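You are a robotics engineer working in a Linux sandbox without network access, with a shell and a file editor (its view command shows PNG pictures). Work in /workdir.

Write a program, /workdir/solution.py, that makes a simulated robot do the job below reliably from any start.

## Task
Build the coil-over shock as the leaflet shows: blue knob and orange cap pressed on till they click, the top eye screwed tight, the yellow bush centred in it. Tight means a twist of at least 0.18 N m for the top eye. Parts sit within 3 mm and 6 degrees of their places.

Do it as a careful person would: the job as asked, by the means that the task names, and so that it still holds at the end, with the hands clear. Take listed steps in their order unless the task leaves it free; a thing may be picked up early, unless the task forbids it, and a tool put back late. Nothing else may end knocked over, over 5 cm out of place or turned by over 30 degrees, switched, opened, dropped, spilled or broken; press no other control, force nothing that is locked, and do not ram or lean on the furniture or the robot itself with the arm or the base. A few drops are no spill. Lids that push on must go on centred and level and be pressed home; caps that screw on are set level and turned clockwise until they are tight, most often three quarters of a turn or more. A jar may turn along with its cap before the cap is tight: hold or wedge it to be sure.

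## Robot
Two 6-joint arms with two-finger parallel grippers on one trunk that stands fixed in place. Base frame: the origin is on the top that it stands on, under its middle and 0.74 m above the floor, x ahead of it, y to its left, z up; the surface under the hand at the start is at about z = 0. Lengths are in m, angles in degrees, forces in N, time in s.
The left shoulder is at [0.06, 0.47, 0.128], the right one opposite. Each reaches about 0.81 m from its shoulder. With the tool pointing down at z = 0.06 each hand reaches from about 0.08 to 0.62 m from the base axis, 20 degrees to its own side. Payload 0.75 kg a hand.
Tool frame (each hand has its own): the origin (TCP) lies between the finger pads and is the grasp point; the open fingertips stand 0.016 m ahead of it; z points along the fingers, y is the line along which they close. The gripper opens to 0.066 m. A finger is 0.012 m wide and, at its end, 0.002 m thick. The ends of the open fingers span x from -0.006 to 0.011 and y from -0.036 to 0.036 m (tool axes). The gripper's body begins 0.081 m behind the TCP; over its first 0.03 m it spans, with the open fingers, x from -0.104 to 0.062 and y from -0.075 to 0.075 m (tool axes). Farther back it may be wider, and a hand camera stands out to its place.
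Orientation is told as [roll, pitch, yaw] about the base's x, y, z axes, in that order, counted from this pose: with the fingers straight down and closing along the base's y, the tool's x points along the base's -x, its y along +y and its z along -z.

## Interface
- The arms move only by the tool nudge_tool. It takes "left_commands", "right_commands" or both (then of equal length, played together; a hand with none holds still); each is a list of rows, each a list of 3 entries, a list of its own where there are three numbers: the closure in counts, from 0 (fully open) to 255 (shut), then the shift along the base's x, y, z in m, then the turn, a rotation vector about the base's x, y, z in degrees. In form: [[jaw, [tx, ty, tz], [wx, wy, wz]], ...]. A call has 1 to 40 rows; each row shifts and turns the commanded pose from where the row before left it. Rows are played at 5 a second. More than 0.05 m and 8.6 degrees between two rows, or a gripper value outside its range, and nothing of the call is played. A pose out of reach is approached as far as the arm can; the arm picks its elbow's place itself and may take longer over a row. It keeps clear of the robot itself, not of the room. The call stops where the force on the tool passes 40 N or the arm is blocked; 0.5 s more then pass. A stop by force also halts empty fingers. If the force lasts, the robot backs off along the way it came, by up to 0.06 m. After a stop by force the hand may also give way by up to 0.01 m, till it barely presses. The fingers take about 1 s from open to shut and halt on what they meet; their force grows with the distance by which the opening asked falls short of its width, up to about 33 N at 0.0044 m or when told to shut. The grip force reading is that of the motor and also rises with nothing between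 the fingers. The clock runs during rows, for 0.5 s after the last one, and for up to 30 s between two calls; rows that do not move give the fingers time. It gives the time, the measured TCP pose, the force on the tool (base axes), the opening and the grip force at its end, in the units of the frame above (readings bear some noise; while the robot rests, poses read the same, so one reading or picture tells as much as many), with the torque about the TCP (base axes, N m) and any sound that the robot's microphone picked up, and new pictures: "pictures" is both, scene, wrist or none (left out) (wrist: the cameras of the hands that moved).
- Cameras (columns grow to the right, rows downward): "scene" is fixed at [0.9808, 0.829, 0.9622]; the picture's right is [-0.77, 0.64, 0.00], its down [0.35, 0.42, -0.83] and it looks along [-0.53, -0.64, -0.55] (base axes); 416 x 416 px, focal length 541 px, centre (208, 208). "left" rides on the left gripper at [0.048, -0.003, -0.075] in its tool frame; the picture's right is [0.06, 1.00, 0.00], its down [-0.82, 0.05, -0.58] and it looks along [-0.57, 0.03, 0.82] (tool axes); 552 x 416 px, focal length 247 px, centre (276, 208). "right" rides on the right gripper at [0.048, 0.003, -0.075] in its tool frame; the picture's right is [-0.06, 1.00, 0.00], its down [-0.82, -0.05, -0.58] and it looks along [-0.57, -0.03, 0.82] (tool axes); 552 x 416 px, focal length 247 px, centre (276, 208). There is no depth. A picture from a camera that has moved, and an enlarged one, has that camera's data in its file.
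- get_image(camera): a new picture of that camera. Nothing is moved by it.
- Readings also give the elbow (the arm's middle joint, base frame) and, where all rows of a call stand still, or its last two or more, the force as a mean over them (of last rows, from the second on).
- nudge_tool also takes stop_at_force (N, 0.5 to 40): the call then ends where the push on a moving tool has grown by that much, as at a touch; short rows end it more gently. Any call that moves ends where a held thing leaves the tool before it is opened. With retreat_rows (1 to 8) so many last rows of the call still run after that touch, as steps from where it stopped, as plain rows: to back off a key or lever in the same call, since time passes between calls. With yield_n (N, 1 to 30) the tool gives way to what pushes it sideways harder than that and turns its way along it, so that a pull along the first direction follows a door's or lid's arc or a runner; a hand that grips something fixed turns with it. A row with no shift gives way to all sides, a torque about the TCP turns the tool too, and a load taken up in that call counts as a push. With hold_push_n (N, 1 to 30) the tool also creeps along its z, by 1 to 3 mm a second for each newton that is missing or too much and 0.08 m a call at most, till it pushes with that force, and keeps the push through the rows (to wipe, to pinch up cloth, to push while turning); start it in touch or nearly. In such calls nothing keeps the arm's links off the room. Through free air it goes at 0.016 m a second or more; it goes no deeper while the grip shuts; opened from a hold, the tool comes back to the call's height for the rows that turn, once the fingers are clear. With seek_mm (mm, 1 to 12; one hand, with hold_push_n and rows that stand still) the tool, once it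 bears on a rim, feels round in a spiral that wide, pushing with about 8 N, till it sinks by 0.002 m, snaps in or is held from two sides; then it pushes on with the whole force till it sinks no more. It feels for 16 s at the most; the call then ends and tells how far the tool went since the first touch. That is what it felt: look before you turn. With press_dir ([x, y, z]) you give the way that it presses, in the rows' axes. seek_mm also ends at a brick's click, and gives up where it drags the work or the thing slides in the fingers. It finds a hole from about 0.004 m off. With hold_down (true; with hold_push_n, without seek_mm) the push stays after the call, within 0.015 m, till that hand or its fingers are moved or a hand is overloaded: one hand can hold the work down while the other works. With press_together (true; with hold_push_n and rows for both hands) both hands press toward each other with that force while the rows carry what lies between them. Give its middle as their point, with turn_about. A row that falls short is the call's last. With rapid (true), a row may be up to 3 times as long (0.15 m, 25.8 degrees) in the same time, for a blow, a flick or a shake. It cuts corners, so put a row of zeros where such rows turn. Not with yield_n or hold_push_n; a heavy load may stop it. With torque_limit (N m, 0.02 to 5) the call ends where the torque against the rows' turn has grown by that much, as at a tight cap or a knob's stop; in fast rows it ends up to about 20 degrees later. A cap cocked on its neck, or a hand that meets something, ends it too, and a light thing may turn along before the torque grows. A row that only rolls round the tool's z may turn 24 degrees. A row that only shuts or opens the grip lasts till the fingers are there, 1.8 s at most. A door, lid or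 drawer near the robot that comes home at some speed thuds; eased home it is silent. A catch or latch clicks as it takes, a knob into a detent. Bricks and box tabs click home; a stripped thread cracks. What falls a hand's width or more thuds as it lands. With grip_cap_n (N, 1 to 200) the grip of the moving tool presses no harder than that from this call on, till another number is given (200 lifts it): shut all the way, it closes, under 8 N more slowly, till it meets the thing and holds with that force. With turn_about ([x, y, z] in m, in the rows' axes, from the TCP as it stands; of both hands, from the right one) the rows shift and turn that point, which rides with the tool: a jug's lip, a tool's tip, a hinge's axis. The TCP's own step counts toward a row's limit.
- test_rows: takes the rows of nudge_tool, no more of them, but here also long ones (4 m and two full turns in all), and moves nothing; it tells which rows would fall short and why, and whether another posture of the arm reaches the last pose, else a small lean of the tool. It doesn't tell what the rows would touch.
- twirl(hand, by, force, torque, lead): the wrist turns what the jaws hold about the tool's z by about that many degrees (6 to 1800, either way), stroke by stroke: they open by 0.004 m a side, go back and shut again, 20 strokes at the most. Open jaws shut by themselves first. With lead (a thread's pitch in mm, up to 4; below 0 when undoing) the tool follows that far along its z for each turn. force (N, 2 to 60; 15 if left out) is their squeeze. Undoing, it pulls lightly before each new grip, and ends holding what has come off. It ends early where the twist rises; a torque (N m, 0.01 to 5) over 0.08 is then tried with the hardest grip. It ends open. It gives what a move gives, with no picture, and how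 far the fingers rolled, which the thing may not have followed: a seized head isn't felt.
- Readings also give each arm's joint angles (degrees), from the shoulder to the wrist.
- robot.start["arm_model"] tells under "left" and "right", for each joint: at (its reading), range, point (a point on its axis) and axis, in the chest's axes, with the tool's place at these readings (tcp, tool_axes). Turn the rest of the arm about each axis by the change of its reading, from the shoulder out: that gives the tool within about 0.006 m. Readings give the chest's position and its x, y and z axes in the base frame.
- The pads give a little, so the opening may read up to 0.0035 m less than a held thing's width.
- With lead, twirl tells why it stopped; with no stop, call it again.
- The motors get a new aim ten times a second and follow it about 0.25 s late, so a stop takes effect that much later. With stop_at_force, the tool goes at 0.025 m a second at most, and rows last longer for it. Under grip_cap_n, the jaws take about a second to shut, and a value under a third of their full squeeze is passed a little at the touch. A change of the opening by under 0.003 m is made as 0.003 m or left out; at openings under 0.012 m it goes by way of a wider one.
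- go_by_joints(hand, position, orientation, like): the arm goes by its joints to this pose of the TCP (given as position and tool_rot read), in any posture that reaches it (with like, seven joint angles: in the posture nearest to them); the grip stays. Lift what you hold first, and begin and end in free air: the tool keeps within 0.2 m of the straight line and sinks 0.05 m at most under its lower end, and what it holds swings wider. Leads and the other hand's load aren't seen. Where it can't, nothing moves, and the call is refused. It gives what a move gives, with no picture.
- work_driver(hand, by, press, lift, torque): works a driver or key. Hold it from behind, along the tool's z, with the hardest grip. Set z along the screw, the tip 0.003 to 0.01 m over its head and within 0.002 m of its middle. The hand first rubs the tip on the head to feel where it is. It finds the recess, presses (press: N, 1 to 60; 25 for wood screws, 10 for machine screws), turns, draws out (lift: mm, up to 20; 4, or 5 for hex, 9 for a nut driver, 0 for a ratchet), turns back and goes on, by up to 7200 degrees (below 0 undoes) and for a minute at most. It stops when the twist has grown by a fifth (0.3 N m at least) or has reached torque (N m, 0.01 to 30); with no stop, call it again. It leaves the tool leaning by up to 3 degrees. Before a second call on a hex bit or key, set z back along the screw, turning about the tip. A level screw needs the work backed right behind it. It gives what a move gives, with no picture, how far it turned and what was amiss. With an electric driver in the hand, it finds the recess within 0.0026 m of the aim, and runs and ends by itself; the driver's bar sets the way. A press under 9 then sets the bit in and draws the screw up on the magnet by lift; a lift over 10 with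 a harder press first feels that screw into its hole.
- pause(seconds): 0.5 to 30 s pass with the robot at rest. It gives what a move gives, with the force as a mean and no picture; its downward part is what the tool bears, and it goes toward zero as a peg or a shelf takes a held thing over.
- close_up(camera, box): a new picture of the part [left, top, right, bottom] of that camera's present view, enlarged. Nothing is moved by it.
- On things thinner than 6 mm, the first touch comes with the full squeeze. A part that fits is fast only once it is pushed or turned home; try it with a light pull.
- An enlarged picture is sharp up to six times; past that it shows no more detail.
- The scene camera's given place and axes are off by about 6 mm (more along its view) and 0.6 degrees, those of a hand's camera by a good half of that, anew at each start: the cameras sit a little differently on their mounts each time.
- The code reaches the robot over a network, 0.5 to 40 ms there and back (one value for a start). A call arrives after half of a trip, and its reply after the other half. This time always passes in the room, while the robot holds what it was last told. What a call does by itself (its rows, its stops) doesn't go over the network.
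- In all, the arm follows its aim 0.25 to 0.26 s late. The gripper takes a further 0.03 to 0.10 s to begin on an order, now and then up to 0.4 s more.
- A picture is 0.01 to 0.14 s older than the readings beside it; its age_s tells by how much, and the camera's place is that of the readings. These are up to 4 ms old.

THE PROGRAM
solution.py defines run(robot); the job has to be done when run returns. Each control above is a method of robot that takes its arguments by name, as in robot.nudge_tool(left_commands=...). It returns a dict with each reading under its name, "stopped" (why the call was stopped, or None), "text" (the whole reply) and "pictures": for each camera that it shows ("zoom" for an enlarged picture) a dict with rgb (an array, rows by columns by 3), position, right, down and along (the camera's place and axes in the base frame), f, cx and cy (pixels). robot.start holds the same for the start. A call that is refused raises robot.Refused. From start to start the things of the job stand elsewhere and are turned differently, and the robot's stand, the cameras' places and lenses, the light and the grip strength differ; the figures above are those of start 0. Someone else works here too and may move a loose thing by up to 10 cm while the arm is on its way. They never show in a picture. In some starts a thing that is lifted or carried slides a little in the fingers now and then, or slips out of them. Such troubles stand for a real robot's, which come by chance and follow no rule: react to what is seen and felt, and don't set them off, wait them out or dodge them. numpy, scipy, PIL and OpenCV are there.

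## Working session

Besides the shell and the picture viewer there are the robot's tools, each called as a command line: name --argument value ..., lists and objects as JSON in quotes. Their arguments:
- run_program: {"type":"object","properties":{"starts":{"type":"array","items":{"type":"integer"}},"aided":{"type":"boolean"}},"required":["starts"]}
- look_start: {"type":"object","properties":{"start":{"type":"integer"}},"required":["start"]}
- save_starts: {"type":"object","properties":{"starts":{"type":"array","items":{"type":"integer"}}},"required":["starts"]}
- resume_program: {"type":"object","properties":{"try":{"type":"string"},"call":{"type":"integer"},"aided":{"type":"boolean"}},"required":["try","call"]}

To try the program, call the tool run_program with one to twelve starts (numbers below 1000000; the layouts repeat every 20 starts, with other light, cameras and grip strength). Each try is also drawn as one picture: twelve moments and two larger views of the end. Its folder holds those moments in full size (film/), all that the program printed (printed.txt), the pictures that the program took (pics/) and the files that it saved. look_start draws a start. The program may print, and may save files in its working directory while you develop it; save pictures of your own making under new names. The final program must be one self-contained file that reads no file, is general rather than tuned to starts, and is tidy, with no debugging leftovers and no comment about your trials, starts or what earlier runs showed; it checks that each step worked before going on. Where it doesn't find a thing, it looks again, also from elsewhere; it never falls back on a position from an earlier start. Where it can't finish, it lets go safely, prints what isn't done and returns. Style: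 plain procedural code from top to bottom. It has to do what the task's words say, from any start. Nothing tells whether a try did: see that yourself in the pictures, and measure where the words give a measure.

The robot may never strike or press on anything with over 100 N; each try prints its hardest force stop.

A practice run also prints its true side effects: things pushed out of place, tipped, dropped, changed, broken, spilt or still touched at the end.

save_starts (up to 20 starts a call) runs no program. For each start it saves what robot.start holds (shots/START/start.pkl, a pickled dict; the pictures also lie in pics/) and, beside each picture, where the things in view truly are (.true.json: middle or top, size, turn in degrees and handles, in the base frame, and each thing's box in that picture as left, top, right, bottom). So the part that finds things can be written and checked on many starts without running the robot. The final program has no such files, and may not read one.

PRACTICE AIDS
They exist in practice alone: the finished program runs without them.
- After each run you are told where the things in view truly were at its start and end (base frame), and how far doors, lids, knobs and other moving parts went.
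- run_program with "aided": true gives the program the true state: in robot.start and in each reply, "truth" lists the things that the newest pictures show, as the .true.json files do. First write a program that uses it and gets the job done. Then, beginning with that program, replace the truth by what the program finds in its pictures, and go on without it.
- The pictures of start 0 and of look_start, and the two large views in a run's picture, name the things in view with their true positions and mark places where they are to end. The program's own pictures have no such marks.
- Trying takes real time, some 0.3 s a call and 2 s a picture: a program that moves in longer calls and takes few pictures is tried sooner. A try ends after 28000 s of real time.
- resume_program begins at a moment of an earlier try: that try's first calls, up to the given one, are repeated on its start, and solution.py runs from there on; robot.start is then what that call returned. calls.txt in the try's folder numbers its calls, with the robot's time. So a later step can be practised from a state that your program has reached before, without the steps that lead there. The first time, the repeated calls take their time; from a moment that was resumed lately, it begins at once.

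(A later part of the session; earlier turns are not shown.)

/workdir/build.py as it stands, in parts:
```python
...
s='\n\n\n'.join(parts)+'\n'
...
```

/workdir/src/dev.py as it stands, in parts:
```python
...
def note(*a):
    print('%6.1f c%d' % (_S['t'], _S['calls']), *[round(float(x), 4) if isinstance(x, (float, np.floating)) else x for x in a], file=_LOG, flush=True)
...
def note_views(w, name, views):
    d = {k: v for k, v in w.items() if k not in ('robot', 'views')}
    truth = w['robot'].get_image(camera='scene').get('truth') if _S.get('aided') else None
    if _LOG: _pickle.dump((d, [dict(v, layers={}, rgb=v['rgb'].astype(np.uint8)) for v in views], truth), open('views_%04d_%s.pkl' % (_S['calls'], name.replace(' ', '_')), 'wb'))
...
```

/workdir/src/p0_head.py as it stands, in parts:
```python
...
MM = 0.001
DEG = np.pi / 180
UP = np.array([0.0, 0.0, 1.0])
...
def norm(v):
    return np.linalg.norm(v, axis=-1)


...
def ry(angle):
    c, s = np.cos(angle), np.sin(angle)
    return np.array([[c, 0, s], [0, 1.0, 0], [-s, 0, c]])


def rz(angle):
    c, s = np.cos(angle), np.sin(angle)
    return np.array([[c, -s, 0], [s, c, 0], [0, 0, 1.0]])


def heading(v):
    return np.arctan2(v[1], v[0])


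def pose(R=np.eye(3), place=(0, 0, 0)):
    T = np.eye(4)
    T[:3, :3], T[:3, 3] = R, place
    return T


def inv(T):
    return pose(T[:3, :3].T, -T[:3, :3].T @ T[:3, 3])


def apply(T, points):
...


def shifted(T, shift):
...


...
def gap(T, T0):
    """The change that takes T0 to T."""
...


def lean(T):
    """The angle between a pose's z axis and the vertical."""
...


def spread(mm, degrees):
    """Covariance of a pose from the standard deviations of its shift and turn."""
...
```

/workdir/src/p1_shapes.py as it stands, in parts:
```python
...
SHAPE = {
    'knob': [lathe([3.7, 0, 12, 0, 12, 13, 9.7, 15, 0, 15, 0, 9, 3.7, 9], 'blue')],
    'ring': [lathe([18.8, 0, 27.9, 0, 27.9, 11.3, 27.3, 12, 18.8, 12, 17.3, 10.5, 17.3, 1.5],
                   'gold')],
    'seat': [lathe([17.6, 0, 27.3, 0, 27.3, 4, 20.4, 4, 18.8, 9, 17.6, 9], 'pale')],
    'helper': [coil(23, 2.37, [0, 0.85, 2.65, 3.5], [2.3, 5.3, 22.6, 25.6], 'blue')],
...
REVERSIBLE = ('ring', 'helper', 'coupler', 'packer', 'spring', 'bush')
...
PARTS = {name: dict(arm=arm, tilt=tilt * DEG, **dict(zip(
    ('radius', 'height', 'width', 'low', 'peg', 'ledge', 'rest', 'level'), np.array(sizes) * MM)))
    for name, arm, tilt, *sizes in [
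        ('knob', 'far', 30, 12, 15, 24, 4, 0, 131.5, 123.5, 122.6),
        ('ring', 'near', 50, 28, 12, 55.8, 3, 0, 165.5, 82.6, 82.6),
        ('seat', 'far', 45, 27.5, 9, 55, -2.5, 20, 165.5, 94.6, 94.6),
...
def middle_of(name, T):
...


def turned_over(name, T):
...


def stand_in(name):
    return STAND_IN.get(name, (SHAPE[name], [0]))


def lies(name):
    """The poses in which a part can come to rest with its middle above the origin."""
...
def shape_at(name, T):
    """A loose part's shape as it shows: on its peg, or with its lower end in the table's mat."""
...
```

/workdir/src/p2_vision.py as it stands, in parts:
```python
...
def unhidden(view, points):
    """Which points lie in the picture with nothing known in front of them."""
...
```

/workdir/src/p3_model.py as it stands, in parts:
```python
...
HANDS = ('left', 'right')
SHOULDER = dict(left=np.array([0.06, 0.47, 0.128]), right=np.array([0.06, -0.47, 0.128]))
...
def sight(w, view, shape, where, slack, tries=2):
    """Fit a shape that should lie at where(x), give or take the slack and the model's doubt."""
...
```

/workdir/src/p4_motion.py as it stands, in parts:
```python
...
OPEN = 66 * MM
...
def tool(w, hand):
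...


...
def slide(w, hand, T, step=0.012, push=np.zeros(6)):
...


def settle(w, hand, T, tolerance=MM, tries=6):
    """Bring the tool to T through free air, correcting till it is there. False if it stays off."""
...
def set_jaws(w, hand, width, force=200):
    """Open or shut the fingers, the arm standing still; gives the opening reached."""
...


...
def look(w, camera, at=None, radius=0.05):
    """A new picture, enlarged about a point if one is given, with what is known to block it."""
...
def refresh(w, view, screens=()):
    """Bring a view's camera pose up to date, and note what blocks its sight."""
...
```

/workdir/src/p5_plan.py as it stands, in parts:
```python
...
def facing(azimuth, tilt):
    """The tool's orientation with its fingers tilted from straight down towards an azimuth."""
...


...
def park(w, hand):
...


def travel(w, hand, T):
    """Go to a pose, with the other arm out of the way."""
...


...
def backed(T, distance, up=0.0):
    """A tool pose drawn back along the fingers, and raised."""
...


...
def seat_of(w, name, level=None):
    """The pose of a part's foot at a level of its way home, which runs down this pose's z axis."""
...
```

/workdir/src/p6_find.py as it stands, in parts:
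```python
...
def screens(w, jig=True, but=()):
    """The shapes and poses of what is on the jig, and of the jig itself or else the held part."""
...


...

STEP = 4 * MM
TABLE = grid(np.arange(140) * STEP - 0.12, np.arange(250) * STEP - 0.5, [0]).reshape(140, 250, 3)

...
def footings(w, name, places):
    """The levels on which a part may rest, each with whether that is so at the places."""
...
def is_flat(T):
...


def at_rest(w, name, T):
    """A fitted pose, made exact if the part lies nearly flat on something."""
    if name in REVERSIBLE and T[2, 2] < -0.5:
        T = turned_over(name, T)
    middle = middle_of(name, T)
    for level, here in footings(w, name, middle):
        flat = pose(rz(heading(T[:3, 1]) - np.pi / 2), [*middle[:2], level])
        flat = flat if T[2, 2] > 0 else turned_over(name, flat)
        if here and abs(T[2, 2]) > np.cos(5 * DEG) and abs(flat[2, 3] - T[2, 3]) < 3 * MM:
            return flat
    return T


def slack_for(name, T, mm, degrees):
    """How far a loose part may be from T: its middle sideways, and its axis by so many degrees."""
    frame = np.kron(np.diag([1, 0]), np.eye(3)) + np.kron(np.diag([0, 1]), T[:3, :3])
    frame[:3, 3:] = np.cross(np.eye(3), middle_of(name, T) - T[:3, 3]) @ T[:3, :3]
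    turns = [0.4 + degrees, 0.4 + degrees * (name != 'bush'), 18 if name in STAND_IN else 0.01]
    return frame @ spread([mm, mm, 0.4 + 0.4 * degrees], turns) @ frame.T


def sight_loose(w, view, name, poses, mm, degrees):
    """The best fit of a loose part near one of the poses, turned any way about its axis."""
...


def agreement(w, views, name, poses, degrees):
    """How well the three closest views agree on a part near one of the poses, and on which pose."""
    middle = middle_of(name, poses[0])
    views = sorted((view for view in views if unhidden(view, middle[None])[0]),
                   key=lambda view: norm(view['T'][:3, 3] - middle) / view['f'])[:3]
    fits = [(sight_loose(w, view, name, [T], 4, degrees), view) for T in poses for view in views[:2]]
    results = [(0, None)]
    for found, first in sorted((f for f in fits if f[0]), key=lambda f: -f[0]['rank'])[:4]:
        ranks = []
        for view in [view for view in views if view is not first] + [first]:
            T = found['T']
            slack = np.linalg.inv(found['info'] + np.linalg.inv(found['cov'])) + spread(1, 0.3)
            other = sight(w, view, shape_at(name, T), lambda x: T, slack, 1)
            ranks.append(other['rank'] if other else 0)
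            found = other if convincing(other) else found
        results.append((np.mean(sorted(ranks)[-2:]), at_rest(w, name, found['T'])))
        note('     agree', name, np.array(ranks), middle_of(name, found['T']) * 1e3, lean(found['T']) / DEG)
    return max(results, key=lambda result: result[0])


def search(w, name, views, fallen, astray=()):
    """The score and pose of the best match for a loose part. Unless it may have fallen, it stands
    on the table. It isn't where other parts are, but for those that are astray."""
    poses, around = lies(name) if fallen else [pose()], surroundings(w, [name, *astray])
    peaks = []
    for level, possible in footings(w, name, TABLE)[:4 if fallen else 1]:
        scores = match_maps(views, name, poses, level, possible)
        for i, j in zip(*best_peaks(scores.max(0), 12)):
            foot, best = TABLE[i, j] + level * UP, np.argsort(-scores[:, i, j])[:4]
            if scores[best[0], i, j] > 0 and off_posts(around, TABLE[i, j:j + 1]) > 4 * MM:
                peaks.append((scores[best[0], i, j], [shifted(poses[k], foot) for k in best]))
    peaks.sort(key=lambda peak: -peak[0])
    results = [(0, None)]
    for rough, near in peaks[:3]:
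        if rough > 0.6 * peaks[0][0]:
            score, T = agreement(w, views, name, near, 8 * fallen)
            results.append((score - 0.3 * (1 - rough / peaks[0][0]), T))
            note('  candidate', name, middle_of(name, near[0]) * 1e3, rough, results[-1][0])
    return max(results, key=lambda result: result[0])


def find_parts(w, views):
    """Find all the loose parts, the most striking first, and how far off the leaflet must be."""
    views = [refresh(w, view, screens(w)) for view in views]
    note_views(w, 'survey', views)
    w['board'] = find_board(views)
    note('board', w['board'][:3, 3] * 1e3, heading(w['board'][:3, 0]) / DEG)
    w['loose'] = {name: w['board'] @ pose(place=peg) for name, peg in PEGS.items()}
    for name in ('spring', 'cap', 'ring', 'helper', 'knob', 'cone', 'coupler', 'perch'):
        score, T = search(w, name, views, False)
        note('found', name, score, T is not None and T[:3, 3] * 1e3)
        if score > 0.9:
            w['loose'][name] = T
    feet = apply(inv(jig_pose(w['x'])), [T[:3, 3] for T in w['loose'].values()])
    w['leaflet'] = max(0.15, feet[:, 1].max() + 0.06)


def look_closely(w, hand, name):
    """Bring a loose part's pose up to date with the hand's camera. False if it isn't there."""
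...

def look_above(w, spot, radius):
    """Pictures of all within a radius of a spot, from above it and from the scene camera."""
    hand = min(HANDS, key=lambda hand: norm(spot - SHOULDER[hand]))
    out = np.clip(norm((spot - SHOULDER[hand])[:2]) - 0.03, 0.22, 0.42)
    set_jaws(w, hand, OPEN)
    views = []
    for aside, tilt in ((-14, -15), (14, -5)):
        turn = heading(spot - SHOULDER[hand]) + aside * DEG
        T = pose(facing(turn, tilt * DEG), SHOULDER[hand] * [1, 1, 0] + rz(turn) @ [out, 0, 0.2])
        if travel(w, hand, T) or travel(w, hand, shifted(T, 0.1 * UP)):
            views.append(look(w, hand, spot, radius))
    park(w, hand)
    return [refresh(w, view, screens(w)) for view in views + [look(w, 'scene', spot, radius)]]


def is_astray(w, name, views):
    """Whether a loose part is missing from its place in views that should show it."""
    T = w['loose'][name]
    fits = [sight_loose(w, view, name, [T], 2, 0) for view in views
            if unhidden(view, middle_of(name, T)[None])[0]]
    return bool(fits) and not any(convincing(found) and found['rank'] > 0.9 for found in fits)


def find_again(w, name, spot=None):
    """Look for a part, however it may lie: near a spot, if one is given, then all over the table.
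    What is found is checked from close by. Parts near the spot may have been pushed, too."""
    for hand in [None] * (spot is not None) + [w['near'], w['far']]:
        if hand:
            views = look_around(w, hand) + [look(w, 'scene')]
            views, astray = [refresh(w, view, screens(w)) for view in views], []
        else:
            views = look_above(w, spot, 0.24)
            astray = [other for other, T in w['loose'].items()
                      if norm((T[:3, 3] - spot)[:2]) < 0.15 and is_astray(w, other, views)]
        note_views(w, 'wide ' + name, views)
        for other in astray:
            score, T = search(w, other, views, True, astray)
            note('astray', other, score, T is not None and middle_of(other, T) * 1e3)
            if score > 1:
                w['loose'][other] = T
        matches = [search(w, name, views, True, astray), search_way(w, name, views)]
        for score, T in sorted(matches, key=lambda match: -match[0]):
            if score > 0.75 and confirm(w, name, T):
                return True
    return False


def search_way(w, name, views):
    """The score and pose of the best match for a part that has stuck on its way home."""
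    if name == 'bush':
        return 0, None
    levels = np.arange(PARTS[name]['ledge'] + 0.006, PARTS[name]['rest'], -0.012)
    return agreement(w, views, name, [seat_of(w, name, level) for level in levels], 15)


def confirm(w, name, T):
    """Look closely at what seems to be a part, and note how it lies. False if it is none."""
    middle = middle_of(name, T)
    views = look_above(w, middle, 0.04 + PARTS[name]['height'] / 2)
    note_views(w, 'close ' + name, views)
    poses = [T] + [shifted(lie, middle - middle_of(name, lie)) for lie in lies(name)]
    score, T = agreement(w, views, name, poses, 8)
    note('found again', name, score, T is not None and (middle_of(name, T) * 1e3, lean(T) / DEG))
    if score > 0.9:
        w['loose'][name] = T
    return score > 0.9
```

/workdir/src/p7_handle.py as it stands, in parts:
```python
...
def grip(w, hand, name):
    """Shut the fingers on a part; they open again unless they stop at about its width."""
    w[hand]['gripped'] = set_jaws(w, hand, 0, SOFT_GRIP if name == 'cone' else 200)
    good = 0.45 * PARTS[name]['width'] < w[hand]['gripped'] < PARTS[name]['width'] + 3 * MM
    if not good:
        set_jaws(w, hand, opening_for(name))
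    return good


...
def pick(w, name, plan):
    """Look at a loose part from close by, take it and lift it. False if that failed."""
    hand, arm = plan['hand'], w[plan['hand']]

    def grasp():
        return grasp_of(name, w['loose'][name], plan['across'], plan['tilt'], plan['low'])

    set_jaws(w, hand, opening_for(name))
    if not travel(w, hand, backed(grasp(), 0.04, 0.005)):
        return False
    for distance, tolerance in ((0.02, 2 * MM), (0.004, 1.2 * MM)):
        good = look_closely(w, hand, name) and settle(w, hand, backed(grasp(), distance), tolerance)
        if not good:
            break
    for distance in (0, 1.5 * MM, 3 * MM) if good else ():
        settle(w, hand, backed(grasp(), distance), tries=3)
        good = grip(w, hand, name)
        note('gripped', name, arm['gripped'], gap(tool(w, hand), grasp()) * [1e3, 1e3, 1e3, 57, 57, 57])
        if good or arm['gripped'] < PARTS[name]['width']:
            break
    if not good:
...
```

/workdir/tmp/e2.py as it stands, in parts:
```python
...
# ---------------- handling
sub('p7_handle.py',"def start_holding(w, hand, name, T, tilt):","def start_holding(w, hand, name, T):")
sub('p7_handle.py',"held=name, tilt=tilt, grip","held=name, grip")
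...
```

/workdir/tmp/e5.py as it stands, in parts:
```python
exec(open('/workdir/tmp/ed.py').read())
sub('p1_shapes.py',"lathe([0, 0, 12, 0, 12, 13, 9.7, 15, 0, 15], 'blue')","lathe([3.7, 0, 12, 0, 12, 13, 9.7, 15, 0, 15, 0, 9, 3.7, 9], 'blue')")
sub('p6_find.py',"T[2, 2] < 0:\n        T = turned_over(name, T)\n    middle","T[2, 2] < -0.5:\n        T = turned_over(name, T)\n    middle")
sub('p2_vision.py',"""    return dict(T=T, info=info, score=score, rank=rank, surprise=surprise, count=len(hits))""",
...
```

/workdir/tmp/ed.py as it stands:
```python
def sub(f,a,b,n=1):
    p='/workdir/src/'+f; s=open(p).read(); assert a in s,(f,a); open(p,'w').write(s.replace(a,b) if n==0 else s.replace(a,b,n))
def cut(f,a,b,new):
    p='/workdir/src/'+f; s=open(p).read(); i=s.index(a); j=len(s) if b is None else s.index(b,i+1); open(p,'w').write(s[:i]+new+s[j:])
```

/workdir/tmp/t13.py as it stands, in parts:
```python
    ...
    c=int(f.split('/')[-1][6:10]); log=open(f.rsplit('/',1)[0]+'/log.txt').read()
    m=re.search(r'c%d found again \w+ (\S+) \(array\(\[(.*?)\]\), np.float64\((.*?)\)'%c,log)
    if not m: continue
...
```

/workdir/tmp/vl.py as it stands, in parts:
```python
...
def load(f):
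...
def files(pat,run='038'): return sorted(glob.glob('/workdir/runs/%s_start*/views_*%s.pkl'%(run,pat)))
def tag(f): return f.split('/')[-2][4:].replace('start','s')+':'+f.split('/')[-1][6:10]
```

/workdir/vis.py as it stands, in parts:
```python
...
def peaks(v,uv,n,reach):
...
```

```bash
cd /workdir; cat > tmp/e6.py <<'E'
exec(open('/workdir/tmp/ed.py').read())
cut('p6_find.py','def agreement(','def search(','''def evidence(found):
    """How much of a picture a fit explains, less what it claims in vain."""
    return found['count'] * max(0, found['rank'] - 0.7) if found and found['tint'] > 0.3 else 0


def agreement(w, views, name, poses, degrees):
    """The pose, near one of those given, on which the three closest views agree best; with its
    score, and the evidence for it."""
    middle = middle_of(name, poses[0])
    views = sorted((view for view in views if unhidden(view, middle[None])[0]),
                   key=lambda view: norm(view['T'][:3, 3] - middle) / view['f'])[:3]
    matches = [NO_MATCH]
    for first in views[:2]:
        fits = [sight_loose(w, first, name, [T], 4, degrees) for T in poses]
        for found in sorted(filter(evidence, fits), key=evidence)[-2:]:
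            seen = []
            for view in [view for view in views if view is not first] + [first]:
                T = found['T']
                slack = np.linalg.inv(found['info'] + np.linalg.inv(found['cov'])) + spread(1, 0.3)
                seen.append(sight(w, view, shape_at(name, T), lambda x: T, slack, 1))
                found = seen[-1] if evidence(seen[-1]) else found
            ranks = sorted(other['rank'] if evidence(other) else 0.5 for other in seen)
            matches.append(dict(T=at_rest(w, name, found['T']), score=np.mean(ranks[-2:]),
                                evidence=sum(map(evidence, seen))))
            note('     agree', name, np.array(ranks), matches[-1]['evidence'], middle_of(name, found['T']) * 1e3, lean(found['T']) / DEG)
    return max(matches, key=lambda match: match['evidence'])


''')
sub('p6_find.py','''"""The score and pose of the best match for a loose part. Unless it may have fallen, it stands
    on the table. It isn't where other parts are, but for those that are astray."""''','''"""The best match for a loose part. Unless it may have fallen, it stands on the table. It isn't
    where other parts are, but for those that are astray."""''')
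cut('p6_find.py',"    results = [(0, None)]\n    for rough, near","def find_parts",'''    matches = [NO_MATCH]
    for rough, near in peaks[:3]:
        if rough > 0.6 * peaks[0][0]:
            match = agreement(w, views, name, near, 8 * fallen)
            matches.append(dict(match, score=match['score'] - 0.3 * (1 - rough / peaks[0][0])))
            note('  candidate', name, middle_of(name, near[0]) * 1e3, rough, matches[-1]['score'])
    return max(matches, key=lambda match: match['score'])


''')
sub('p6_find.py',"""        score, T = search(w, name, views, False)
        note('found', name, score, T is not None and T[:3, 3] * 1e3)
        if score > 0.9:
            w['loose'][name] = T
""","""        match = search(w, name, views, False)
        note('found', name, match['score'], match['T'] is not None and match['T'][:3, 3] * 1e3)
        if match['score'] > 0.9:
            w['loose'][name] = match['T']
""")
sub('p6_find.py',"STEP = 4 * MM\n","NO_MATCH = dict(T=None, score=0, evidence=0)\nSTEP = 4 * MM\n")
cut('p6_find.py','def look_above(','def is_astray','''def look_above(w, spot, radius):
    """Pictures of all within a radius of a spot: two from above it, one from the scene camera."""
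    hand = min(HANDS, key=lambda hand: norm(spot - SHOULDER[hand]))
    set_jaws(w, hand, OPEN)
    views = []
    for aside in (-35, 35):
        for tilt, distance in ((-10, 0.2), (5, 0.2), (-25, 0.2), (20, 0.2), (-10, 0.3), (-40, 0.25)):
            R = facing(heading(spot - SHOULDER[hand]) + aside * DEG, tilt * DEG)
            if travel(w, hand, pose(R, spot - R @ ry(-30 * DEG)[:, 2] * distance)):
                views.append(look(w, hand, spot, radius))
                break
    park(w, hand)
    return [refresh(w, view, screens(w)) for view in views + [look(w, 'scene', spot, radius)]]


''')
cut('p6_find.py',"        for other in astray:",None,'''        for other in astray:
            match = search(w, other, views, True, astray)
            note('astray', other, match['score'], match['score'] and middle_of(other, match['T']) * 1e3)
            if match['score'] > 1:
                w['loose'][other] = match['T']
        matches = [search(w, name, views, True, astray), search_way(w, name, views)]
        for match in sorted(matches, key=lambda match: -match['score']):
            if match['score'] > 0.8 and confirm(w, name, match['T']):
                return True
    return False


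def search_way(w, name, views):
    """The best match for a part that has stuck on its way home."""
    if name == 'bush':
        return NO_MATCH
    levels = np.arange(PARTS[name]['ledge'] + 0.006, PARTS[name]['rest'], -0.012)
    return agreement(w, views, name, [seat_of(w, name, level) for level in levels], 15)


def closest_match(w, name, views, T):
    """The best match for a part in close views of about the place T, whichever way it lies."""
    middle = middle_of(name, T)
    level = max(level for level, here in footings(w, name, middle) if here and level < middle[2] or not level)
    poses = [shifted(lie, [*middle[:2], level]) for lie in lies(name) if middle[2] < 0.06]
    flat = [lie for lie in poses if is_flat(lie)]
    best = agreement(w, views, name, [T, turned_over(name, T), *poses], 8)
    best = dict(best, evidence=0.88 * best['evidence'])
    return max([best, agreement(w, views, name, flat, 0)] if flat else [best], key=lambda match: match['evidence'])


def confirm(w, name, T):
    """Look closely at what seems to be a part, and note how it lies. False if it is none."""
    views = look_above(w, middle_of(name, T), 0.04 + PARTS[name]['height'] / 2)
    note_views(w, 'close ' + name, views)
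    match = closest_match(w, name, views, T)
    note('found again', name, match['score'], match['score'] and (middle_of(name, match['T']) * 1e3, lean(match['T']) / DEG))
    if match['score'] > 0.95:
        w['loose'][name] = match['T']
    return match['score'] > 0.95
''')
sub('p7_handle.py',"""        good = look_closely(w, hand, name) and settle(w, hand, backed(grasp(), distance), tolerance)
""","""        good = (look_closely(w, hand, name) and norm(gap(grasp(), tool(w, hand))[3:]) < 25 * DEG
                and settle(w, hand, backed(grasp(), distance), tolerance))
""")
sub('p7_handle.py',"""    if not good:
        slide(w, hand, backed(grasp(), 0.04, 0.005))
""","""    if not good:
        slide(w, hand, start)
""")
sub('p7_handle.py',"""    if not travel(w, hand, backed(grasp(), 0.04, 0.005)):""","""    start = backed(grasp(), 0.04, 0.005)
    if not travel(w, hand, start):""")
E
python3 tmp/e6.py; python3 build.py; cat > tmp/t14.py <<'E'
exec(open('/workdir/tmp/vl.py').read())
solution.note=lambda *a:None
import re
run=sys.argv[2] if len(sys.argv)>2 else '038'
seen=set()
for f in files('close_*',run)[int(sys.argv[1])::2]:
    w,views,name,tr=load(f)
    c=int(f.split('/')[-1][6:10]); log=open(f.rsplit('/',1)[0]+'/log.txt').read()
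    key=(f.split('/')[-2],name); n=sum(k[:2]==key for k in seen); seen.add(key+(c,))
    if n>=2: continue
    wide=[g for g in sorted(glob.glob(f.rsplit('/',1)[0]+'/views_*wide_%s.pkl'%name)) if g<f][-1]
    t=time.time(); w0,v0,_,_=load(wide); ms=[search(w0,name,v0,True,list(w0['loose'])),search_way(w0,name,v0)]; m0=max(ms,key=lambda m:m['score']); t1=time.time()
    d=lambda m:'%.2f %s %3d'%(m['score'],(middle_of(name,m['T'])*1e3).round().astype(int),lean(m['T'])/DEG) if m['score'] else '-'
    m=closest_match(w,name,views,m0['T']) if m0['score'] else m0
    print(tag(f),name,'true',tr and ((tr[0]*1e3).astype(int).tolist(),tr[1]),'| wide',d(m0),'(%.2f) | close'%min(x['score'] for x in ms),d(m),'%d+%ds'%(t1-t,time.time()-t1),flush=True)
E
(timeout 570 python3 tmp/t14.py 0 > tmp/o1 2>&1 &  timeout 570 python3 tmp/t14.py 1 > tmp/o2 2>&1; wait); cat tmp/o1 tmp/o2 | sort -k2,2 -k1,1| sed 's/  */ /g; s/\[ /[/g; s/,//g' | cut -c1-150
```

```text
2293 lines; long: 
s17:0573 cap true None | wide 1.46 [347 63 11] 87 (0.00) | close 1.50 [345 66 6] 180 1+1s
s17:0618 cap true ([348 41 6] 180) | wide 1.47 [347 39 6] 0 (0.00) | close 1.46 [346 38 6] 180 2+4s
s17:0661 cap true None | wide 1.42 [358 2 6] 0 (0.00) | close 1.46 [358 2 6] 180 1+4s
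s17:0716 cap true ([477 -39 -734] 180) | wide 0.71 [437 359 15] 88 (0.00) | close - 5+0s
s1:0780 cap true None | wide - (0.00) | close - 1+0s
s1:0789 cap true None | wide - (0.00) | close - 1+0s
s1:0814 cap true None | wide - (0.00) | close - 1+0s
s1:0845 cap true None | wide - (0.00) | close - 1+0s
s3:0695 cap true None | wide 1.50 [13 -129 3] 173 (0.00) | close 1.39 [12 -129 6] 180 2+9s
s6:0586 cap true None | wide 1.52 [211 87 3] 177 (0.00) | close 1.41 [212 88 6] 180 1+5s
s17:1198 cone true ([139 -214 14] 109) | wide 1.40 [138 -216 14] 107 (0.00) | close 1.32 [137 -215 13] 108 3+4s
s17:1259 cone true ([157 -231 15] 0) | wide 1.37 [154 -232 12] 0 (0.00) | close 1.38 [154 -233 15] 0 6+7s
s3:1122 cone true ([602 2003 -725] 0) | wide 0.62 [187 189 15] 180 (0.00) | close - 3+1s
s3:1146 cone true None | wide 1.13 [206 -232 26] 89 (0.00) | close - 8+0s
s3:1170 cone true None | wide 1.22 [165 202 14] 96 (0.00) | close - 6+0s
s3:1194 cone true None | wide 1.12 [206 -232 26] 90 (0.00) | close - 8+0s
s6:1001 cone true None | wide 1.36 [198 -297 15] 0 (0.00) | close 1.38 [197 -297 15] 0 3+5s
s17:0495 coupler true ([203 97 9] 0) | wide 1.45 [202 95 9] 0 (0.00) | close 1.33 [201 94 9] 0 3+4s
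s1:0688 coupler true ([89 -57 12] 171) | wide 1.33 [93 -57 9] 8 (0.00) | close 1.15 [93 -58 9] 8 3+1s
s3:0542 coupler true ([37 -183 28] 90) | wide 1.47 [39 -178 26] 89 (0.00) | close 1.30 [38 -180 30] 89 4+5s
s3:0572 coupler true ([32 -207 28] 90) | wide 1.48 [34 -202 26] 90 (0.00) | close 1.36 [34 -204 30] 89 4+4s
s6:0484 coupler true None | wide 1.51 [303 80 9] 0 (0.00) | close 1.21 [303 80 9] 0 3+3s
s17:1751 eye true ([67 144 25] 81) | wide 1.37 [66 141 25] 80 (0.00) | close 1.30 [67 141 23] 80 8+23s
s3:1660 eye true ([319 -171 15] 81) | wide 1.34 [320 -171 14] 79 (0.00) | close 1.16 [321 -168 12] 79 8+26s
s3:1705 eye true ([115 -193 24] 0) | wide 1.64 [116 -189 24] 0 (0.00) | close 1.37 [116 -189 24] 0 8+24s
s17:0437 helper true ([169 -176 14] 0) | wide 1.37 [169 -178 14] 0 (0.00) | close 1.32 [168 -179 17] 0 3+21s
s1:0576 helper true ([119 97 14] 0) | wide 1.50 [124 98 17] 0 (0.00) | close 1.34 [123 97 18] 0 3+24s
s1:0610 helper true ([127 99 14] 0) | wide 1.47 [131 100 14] 0 (0.00) | close 1.33 [130 99 19] 0 3+23s
s3:0436 helper true ([293 108 26] 90) | wide 1.44 [295 111 26] 89 (0.00) | close 1.54 [295 111 28] 90 3+25s
s3:0475 helper true ([295 178 14] 0) | wide 1.47 [297 181 14] 0 (0.00) | close 1.31 [298 181 14] 0 3+19s
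s17:0070 knob true ([131 -208 12] 90) | wide 1.56 [131 -210 13] 89 (0.00) | close 1.48 [130 -210 13] 89 2+3s
s17:0114 knob true ([240 -146 8] 0) | wide 1.63 [240 -148 8] 0 (0.00) | close 1.43 [240 -148 8] 0 2+3s
s17:0153 knob true ([240 -158 12] 90) | wide 1.56 [240 -159 12] 90 (0.00) | close 1.37 [240 -160 13] 88 2+2s
s1:0084 knob true ([24 156 8] 0) | wide 1.67 [28 156 8] 0 (0.00) | close 1.44 [27 156 8] 0 1+4s
s1:0128 knob true ([31 151 12] 90) | wide 1.57 [34 151 11] 89 (0.00) | close 1.38 [34 151 14] 89 1+3s
s1:0233 knob true ([38 150 12] 90) | wide 1.53 [42 150 12] 92 (0.00) | close 1.34 [41 151 11] 89 1+3s
s3:0069 knob true ([68 174 8] 0) | wide 1.68 [70 177 8] 0 (0.00) | close 1.49 [72 177 8] 0 2+4s
s3:0116 knob true ([30 132 12] 89) | wide 1.58 [33 135 12] 88 (0.00) | close 1.29 [33 135 11] 89 3+5s
s6:0091 knob true ([261 -189 12] 90) | wide 1.52 [256 -189 12] 89 (0.00) | close 1.47 [254 -188 12] 91 1+3s
s17:1109 packer true ([87 74 16] 90) | wide 1.41 [86 71 16] 89 (0.00) | close 1.30 [86 72 16] 91 2+3s
s3:1059 packer true ([170 -120 21] 34) | wide 1.43 [171 -115 18] 27 (0.00) | close 1.34 [170 -114 19] 33 1+2s
s17:1624 perch true ([136 -329 7] 0) | wide 1.08 [275 146 7] 180 (0.00) | close - 5+0s
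s3:1559 perch true ([146 166 14] 164) | wide 1.26 [149 167 11] 165 (0.00) | close 1.22 [149 168 13] 164 3+4s
s3:1600 perch true ([297 277 7] 0) | wide 1.38 [302 279 7] 0 (0.00) | close 1.18 [301 278 7] 0 2+3s
s17:0249 ring true ([231 -25 6] 180) | wide 1.58 [231 -27 6] 0 (0.00) | close 1.52 [231 -27 6] 0 2+1s
s1:0316 ring true ([29 245 6] 0) | wide 1.59 [34 244 6] 0 (0.00) | close 1.44 [34 245 6] 0 2+6s
s1:0354 ring true ([44 114 14] 17) | wide 1.52 [48 114 11] 15 (0.00) | close 1.43 [48 115 14] 16 1+3s
s3:0213 ring true ([178 196 6] 0) | wide 1.59 [181 199 6] 0 (0.00) | close 1.42 [182 199 6] 0 2+6s
s6:0178 ring true ([203 -157 28] 90) | wide 1.44 [197 -156 28] 89 (0.00) | close 1.36 [197 -156 28] 90 3+4s
s6:0204 ring true ([256 -237 28] 90) | wide 1.55 [250 -236 28] 88 (0.00) | close 1.35 [249 -235 27] 89 3+3s
s17:0337 seat true ([252 151 5] 180) | wide 1.15 [249 149 10] 3 (0.00) | close 1.19 [250 149 5] 180 2+3s
s17:0376 seat true ([281 150 5] 0) | wide 1.24 [280 148 5] 0 (0.00) | close 1.17 [279 148 5] 0 2+4s
s1:0416 seat true ([302 -185 7] 173) | wide 1.18 [304 -186 10] 9 (0.00) | close 1.29 [305 -186 8] 172 1+3s
s1:0469 seat true ([15 -148 5] 0) | wide 1.31 [17 -146 5] 0 (0.00) | close 1.13 [17 -147 5] 0 2+4s
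s1:0507 seat true ([19 -150 5] 0) | wide 1.29 [24 -147 5] 0 (0.00) | close 1.12 [24 -147 8] 0 2+5s
s3:0310 seat true None | wide 1.26 [58 -174 9] 3 (0.00) | close 1.20 [58 -174 5] 180 3+4s
s3:0352 seat true ([273 -392 5] 0) | wide 1.30 [274 -391 5] 0 (0.00) | close 1.22 [272 -391 8] 1 1+5s
s6:0357 seat true None | wide 1.33 [302 190 5] 0 (0.00) | close 1.24 [302 190 5] 0 1+4s
s17:1322 spring true ([17 -327 51] 0) | wide 1.12 [15 -332 47] 0 (0.00) | close 1.21 [16 -329 51] 0 7+53s
s17:1362 spring true ([128 -171 27] 90) | wide 1.46 [126 -174 26] 89 (0.00) | close 1.49 [128 -174 28] 89 14+62s
s17:1390 spring true ([128 -171 27] 90) | wide 1.43 [127 -173 26] 89 (0.00) | close 1.49 [128 -174 28] 89 41+69s
s17:1423 spring true ([128 -171 27] 90) | wide 1.41 [124 -172 27] 90 (0.00) | close 1.48 [128 -173 28] 90 14+65s
s3:1395 spring true ([275 -18 28] 90) | wide 1.39 [278 -16 27] 89 (0.00) | close 1.50 [278 -17 26] 89 6+30s
s3:1419 spring true ([275 -18 28] 90) | wide 1.49 [277 -13 27] 89 (0.00) | close 1.51 [278 -17 26] 90 33+36s
s3:1446 spring true ([278 -16 28] 90) | wide 1.53 [280 -11 27] 89 (0.00) | close 1.55 [280 -15 27] 90 45+35s
s3:1474 spring true ([291 -3 28] 90) | wide 1.54 [293 -2 28] 89 (0.00) | close 1.56 [294 -2 27] 89 23+29s
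```

```bash
cd /workdir; cat > tmp/e7.py <<'E'
exec(open('/workdir/tmp/ed.py').read())
sub('p1_shapes.py',"def stand_in(name):",'''def lowest(name, T):
    """The height of a part's lowest point."""
    heights = []
    for body in SHAPE[name]:
        if 'wire' in body:
            heights += [*apply(T, body['wire'])[:, 2] - body['radius']]
        else:
            own = T @ body['T']
            heights += [*own[2, 3] + body['profile'] @ [-np.sin(lean(own)), own[2, 2]]]
    return min(heights)


def stand_in(name):''')
cut('p6_find.py',"def at_rest(","def slack_for",'''def at_rest(w, name, T):
    """A fitted pose, made exact where the part nearly touches its footing, or lies nearly flat."""
    if name in REVERSIBLE and T[2, 2] < -0.5:
        T = turned_over(name, T)
    middle, bottom = middle_of(name, T), lowest(name, T)
    levels = [0] + [level for level, here in footings(w, name, middle) if here]
    level = min(levels, key=lambda level: abs(level - bottom))
    if abs(level - bottom) > 6 * MM:
        return T
    if abs(T[2, 2]) < np.cos(5 * DEG):
        return shifted(T, (level - bottom) * UP)
    flat = pose(rz(heading(T[:3, 1]) - np.pi / 2), [*middle[:2], level])
    return flat if T[2, 2] > 0 else turned_over(name, flat)


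''')
cut('p6_find.py',"def closest_match(","def confirm",'''def closest_match(w, name, views, T):
    """The best match for a part in close views of about the pose T. Lying flat is the likeliest."""
    middle = middle_of(name, T)
    flat = pose(place=[*middle[:2], max(level for level, here in footings(w, name, middle) if here)])
    free = agreement(w, views, name, [T, turned_over(name, T)], 8)
    match = agreement(w, views, name, [flat, turned_over(name, flat)], 0)
    return match if match['evidence'] > 0.88 * free['evidence'] else free


''')
E
python3 tmp/e7.py; python3 build.py; grep -E "perch" runs/038_start17/log.txt | grep -v agree | sed 's/np.float64//g; s/array//g; s/  */ /g; s/\[ /[/g' | cut -c1-130 | head -20; ls runs/038_start17/views*perch* | head -3
```

```text
2305 lines; long: 
 21.6 c28 candidate perch [48. -76. 6.5] 3.0572 0.4368
 21.6 c28 candidate perch [80. 336. 6.5] 3.0557 0.4989
 21.6 c28 candidate perch [336. 8. 6.5] 2.9617 0.3858
 21.6 c28 found perch 0.4989 [80.08 339.05 0. ]
2326.8 c1600 ======== STEP perch
2335.2 c1612 candidate perch [52. 340. 6.5] 1.9893 0.7586
2335.2 c1612 candidate perch [92. 312. 18.5] 1.908 0.5148
2335.2 c1612 candidate perch [60. 312. 18.5] 1.88 0.643
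2354.0 c1624 found again perch 0.3334 (([43.13, 333.38, 3.06]), (10.493515283009376))
2363.4 c1636 candidate perch [44. -340. 6.5] 1.78 0.5727
2363.4 c1636 candidate perch [212. 24. 6.5] 1.772 0.5068
2363.4 c1636 candidate perch [72. -340. 6.5] 1.7457 0.5933
2363.4 c1636 CHECK perch False TRUE (([136., -329., 7.]), 0)
2378.5 c1649 candidate perch [56. 340. 6.5] 1.9709 0.6959
2378.5 c1649 candidate perch [92. 312. 18.5] 1.8648 0.5427
2378.5 c1649 candidate perch [64. 312. 18.5] 1.8504 0.6311
2394.3 c1663 candidate perch [212. 24. 6.5] 1.7766 0.5057
2394.3 c1663 candidate perch [44. -340. 6.5] 1.7195 0.6291
2394.3 c1663 candidate perch [340. -184. 6.5] 1.6785 0.5578
2394.3 c1663 CHECK perch False TRUE (([136., -329., 7.]), 0)
runs/038_start17/views_1612_wide_perch.pkl
runs/038_start17/views_1624_close_perch.pkl
runs/038_start17/views_1636_wide_perch.pkl
```

```bash
cd /workdir && ls && cat mode.txt; ls resume.txt; wc -l src/*.py && ls runs | tail -20
```

```text
__pycache__
build.py
core.py
dv.py
exp.py
kin.py
mode.txt
old
pics
runs
shapes.py
shots
solution.py
src
start0
tmp
vis.py
/workdir/exp.py
    49 src/dev.py
   100 src/p0_head.py
   175 src/p1_shapes.py
   294 src/p2_vision.py
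   143 src/p3_model.py
   199 src/p4_motion.py
   346 src/p5_plan.py
   348 src/p6_find.py
   143 src/p7_handle.py
   264 src/p8a_mount.py
   118 src/p8b_eye.py
   103 src/p9_run.py
  2282 total
036_start1
036_start17
036_start3
036_start6
037_start40
037_start42
037_start45
037_start46
037_start48
037_start50
037_start52
037_start53
037_start54
037_start57
037_start58
037_start59
038_start1
038_start17
038_start3
038_start6ls: cannot access 'resume.txt': No such file or directory
```

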